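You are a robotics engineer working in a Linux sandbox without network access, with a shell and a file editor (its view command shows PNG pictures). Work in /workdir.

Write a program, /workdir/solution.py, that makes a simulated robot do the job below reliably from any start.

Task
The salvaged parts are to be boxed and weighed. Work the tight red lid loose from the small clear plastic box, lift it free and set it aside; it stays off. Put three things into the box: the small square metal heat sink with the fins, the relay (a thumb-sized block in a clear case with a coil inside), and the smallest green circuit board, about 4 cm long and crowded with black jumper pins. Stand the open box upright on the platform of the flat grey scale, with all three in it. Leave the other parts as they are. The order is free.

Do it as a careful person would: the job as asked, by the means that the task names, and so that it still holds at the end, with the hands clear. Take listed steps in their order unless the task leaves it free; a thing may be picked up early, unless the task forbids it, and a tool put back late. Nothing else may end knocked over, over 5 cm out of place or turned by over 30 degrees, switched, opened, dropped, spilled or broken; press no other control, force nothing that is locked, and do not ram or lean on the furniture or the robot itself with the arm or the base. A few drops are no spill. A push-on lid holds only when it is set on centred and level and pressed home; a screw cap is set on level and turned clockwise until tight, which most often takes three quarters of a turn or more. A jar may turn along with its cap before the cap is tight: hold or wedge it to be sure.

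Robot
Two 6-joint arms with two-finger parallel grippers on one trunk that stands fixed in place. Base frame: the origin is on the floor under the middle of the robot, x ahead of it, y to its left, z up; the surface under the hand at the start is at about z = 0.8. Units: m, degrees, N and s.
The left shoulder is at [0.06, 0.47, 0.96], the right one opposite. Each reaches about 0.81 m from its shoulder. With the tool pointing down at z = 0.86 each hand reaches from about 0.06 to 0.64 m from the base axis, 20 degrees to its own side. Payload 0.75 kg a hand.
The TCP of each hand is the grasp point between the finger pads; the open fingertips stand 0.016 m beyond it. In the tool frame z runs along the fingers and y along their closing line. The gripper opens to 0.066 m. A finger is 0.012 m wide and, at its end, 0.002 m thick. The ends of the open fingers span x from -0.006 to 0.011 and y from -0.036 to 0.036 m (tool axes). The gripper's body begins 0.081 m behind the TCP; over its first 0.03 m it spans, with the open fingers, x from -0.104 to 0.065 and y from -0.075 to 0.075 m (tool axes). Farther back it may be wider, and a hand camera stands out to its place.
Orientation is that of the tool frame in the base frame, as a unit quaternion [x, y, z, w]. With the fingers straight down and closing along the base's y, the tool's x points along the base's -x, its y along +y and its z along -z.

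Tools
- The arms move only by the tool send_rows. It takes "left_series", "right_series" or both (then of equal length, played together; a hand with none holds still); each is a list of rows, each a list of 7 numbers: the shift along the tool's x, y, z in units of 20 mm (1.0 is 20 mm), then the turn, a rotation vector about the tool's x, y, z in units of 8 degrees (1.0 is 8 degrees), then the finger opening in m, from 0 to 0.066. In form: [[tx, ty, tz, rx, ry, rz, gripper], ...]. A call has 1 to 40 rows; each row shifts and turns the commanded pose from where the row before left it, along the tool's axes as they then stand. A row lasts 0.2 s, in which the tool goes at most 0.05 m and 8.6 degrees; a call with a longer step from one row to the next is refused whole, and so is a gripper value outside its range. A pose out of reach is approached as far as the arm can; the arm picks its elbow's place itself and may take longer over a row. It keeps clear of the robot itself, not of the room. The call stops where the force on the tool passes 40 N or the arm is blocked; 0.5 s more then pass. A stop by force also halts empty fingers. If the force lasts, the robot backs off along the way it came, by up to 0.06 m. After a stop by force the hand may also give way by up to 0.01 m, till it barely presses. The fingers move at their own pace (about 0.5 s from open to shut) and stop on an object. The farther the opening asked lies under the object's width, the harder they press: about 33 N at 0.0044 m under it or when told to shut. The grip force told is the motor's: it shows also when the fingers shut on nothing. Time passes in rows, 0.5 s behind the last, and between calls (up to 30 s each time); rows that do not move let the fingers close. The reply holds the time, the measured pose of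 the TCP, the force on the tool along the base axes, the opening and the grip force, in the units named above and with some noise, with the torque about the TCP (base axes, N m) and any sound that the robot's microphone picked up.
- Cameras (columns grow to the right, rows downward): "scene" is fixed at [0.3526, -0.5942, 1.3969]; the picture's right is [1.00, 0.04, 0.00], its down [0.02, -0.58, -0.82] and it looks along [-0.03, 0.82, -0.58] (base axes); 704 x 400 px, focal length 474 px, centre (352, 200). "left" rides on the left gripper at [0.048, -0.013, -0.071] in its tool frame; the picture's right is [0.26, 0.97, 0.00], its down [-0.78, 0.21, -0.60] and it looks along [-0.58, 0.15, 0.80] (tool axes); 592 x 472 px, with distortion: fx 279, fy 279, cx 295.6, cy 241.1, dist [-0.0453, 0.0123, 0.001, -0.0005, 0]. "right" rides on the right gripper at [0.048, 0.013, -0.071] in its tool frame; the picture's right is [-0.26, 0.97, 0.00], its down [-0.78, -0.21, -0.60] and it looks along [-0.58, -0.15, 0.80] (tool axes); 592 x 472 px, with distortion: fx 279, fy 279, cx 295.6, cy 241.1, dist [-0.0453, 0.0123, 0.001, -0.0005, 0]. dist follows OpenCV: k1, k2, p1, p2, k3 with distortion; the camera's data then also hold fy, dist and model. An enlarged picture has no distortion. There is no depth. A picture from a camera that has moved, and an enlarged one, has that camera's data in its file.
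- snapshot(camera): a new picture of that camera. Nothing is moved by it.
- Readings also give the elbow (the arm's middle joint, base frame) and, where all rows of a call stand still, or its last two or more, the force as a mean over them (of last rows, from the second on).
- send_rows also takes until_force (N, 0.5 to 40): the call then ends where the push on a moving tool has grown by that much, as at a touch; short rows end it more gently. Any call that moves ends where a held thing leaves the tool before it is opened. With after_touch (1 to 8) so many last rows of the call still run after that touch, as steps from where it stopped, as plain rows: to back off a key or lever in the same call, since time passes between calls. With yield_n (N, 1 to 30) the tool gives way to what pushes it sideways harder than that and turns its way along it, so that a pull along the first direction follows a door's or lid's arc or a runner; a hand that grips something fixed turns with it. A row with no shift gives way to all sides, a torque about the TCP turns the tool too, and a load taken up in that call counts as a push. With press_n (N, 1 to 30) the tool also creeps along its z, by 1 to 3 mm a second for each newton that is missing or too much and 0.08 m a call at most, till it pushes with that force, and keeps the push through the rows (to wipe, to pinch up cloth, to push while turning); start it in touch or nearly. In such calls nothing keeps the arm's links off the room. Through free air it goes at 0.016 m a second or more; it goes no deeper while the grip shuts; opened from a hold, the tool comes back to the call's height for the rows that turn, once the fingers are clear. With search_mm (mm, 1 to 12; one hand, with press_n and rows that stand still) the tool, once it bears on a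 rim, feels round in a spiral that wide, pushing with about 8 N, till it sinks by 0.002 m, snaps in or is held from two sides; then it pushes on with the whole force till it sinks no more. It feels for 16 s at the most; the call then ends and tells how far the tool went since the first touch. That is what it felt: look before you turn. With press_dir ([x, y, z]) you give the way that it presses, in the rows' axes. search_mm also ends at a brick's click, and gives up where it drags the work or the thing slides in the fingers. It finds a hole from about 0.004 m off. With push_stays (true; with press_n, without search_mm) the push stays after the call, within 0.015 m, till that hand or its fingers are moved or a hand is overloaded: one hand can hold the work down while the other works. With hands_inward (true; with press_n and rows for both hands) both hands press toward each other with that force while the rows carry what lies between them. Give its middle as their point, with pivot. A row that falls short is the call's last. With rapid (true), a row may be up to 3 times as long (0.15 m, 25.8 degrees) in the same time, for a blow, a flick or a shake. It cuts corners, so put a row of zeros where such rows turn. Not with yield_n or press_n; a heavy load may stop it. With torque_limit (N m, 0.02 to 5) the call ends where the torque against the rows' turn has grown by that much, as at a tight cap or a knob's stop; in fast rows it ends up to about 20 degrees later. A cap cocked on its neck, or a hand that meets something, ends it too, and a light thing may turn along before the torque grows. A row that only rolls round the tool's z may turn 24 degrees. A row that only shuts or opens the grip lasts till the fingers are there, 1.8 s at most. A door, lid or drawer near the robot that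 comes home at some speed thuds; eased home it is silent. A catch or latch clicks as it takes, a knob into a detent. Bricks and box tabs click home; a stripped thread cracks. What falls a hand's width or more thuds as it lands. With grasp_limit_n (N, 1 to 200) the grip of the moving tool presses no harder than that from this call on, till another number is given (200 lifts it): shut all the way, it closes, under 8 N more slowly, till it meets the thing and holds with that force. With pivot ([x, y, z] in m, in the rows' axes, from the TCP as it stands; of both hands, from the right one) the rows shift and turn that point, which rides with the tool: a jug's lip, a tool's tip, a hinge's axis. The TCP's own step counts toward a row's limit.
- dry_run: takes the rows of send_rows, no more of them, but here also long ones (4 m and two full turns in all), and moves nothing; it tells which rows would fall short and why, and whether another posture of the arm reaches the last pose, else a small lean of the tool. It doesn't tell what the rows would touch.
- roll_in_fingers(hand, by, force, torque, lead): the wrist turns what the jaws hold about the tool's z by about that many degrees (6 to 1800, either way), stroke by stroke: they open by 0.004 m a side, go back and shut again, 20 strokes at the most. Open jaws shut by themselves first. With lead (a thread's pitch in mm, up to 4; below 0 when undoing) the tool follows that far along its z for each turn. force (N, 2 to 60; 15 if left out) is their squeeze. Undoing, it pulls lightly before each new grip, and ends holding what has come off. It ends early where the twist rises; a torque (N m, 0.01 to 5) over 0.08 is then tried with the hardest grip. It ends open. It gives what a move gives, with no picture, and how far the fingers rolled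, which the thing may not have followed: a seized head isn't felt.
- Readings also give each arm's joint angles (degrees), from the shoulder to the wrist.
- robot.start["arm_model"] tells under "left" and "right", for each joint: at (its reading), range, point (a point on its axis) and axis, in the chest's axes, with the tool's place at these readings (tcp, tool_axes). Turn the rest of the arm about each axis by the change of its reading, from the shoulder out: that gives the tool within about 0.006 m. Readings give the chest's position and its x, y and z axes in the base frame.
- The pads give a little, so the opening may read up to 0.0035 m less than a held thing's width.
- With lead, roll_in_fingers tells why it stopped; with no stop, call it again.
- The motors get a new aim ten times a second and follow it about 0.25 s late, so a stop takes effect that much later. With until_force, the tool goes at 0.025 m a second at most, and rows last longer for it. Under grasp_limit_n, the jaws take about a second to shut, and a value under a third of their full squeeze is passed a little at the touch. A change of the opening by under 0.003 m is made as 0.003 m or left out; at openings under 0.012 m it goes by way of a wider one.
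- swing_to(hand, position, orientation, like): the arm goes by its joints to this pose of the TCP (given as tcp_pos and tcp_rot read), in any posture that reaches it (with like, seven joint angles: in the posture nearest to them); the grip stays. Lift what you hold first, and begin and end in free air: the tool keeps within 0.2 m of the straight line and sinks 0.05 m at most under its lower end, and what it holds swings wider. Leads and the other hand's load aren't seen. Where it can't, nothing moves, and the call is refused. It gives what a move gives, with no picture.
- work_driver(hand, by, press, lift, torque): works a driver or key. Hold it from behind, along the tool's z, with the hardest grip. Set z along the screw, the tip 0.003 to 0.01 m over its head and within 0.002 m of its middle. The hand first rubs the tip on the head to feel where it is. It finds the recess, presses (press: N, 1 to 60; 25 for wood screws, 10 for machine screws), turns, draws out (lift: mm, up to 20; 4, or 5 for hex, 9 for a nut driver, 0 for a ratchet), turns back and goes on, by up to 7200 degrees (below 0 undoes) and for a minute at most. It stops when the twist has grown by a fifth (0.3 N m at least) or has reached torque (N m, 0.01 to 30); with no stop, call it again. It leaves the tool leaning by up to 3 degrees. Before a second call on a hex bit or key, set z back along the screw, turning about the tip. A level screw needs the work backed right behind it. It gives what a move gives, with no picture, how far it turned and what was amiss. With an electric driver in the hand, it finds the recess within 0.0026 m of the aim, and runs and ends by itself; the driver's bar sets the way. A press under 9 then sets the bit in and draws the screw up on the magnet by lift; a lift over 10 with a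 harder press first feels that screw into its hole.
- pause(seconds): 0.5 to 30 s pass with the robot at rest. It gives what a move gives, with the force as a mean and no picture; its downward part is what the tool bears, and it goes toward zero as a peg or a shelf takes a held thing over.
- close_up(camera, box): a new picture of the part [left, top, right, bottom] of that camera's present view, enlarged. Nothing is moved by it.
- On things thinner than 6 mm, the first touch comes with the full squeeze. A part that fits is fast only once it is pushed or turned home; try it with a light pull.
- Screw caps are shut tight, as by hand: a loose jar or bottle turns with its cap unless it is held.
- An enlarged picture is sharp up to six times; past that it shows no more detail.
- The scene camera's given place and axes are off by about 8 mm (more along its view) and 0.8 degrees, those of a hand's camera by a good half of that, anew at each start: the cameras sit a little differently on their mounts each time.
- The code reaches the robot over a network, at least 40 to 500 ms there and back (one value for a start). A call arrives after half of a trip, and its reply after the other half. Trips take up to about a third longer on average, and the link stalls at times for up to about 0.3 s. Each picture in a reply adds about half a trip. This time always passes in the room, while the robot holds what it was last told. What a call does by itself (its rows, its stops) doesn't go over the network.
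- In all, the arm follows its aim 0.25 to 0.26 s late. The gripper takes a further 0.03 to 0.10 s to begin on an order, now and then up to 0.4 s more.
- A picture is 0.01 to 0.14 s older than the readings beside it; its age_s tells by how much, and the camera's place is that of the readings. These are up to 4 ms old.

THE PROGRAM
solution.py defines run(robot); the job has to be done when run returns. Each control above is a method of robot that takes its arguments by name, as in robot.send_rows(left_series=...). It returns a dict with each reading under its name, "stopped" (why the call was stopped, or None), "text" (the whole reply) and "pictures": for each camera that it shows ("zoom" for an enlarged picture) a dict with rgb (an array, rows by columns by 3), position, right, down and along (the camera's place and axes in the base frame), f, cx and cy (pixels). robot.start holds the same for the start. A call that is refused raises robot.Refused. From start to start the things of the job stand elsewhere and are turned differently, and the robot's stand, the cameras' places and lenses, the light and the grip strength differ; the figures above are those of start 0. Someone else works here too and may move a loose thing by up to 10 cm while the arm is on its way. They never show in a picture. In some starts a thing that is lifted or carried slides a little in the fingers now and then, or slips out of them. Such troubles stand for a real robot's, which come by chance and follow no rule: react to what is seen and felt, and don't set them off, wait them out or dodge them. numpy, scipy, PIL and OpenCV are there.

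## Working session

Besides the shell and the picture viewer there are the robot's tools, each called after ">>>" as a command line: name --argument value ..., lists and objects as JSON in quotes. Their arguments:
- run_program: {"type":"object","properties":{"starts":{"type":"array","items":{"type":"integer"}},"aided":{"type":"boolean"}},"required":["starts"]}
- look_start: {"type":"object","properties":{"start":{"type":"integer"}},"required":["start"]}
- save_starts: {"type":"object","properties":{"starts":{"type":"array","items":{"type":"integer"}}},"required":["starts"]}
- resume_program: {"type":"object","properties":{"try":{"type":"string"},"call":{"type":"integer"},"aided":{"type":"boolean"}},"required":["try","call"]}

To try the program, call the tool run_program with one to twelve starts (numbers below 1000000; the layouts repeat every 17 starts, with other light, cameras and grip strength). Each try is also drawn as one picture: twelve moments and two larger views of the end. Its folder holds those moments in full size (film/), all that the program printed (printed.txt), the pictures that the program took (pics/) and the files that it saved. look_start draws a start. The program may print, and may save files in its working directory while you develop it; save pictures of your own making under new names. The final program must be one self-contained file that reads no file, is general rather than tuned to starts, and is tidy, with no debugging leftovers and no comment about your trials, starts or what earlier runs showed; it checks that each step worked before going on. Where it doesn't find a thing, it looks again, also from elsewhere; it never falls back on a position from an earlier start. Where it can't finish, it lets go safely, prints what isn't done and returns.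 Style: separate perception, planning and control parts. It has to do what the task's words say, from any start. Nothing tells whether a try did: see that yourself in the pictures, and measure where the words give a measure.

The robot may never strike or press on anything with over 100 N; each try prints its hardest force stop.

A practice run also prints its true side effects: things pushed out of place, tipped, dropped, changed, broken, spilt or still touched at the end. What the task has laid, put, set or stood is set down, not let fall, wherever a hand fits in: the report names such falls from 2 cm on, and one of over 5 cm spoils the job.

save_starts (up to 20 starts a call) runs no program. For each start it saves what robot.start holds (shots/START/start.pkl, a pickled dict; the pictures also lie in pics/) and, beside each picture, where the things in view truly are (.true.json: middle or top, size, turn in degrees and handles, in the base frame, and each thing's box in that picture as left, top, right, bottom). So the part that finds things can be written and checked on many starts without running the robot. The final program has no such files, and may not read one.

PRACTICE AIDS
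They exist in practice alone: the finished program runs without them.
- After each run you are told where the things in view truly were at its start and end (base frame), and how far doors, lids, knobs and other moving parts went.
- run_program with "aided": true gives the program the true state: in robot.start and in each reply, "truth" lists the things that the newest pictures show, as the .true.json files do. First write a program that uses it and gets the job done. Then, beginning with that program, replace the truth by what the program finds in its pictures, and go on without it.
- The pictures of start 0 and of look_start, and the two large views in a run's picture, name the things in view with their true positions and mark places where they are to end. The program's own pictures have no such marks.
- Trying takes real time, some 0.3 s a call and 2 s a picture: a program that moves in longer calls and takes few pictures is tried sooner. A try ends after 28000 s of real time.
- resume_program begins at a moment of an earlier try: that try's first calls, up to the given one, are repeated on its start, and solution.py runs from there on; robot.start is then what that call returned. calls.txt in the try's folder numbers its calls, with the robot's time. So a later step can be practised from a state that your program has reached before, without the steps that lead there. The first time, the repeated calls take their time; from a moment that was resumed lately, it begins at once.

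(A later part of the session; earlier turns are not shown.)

View /tmp/slip5128.png

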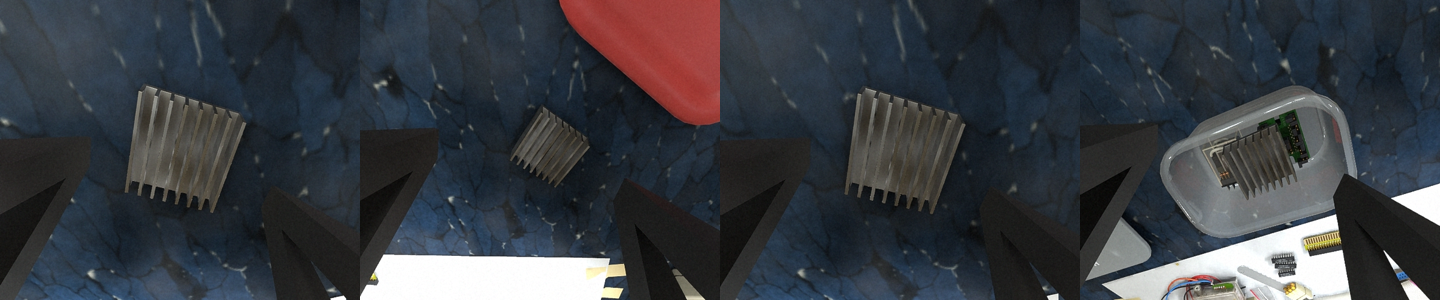

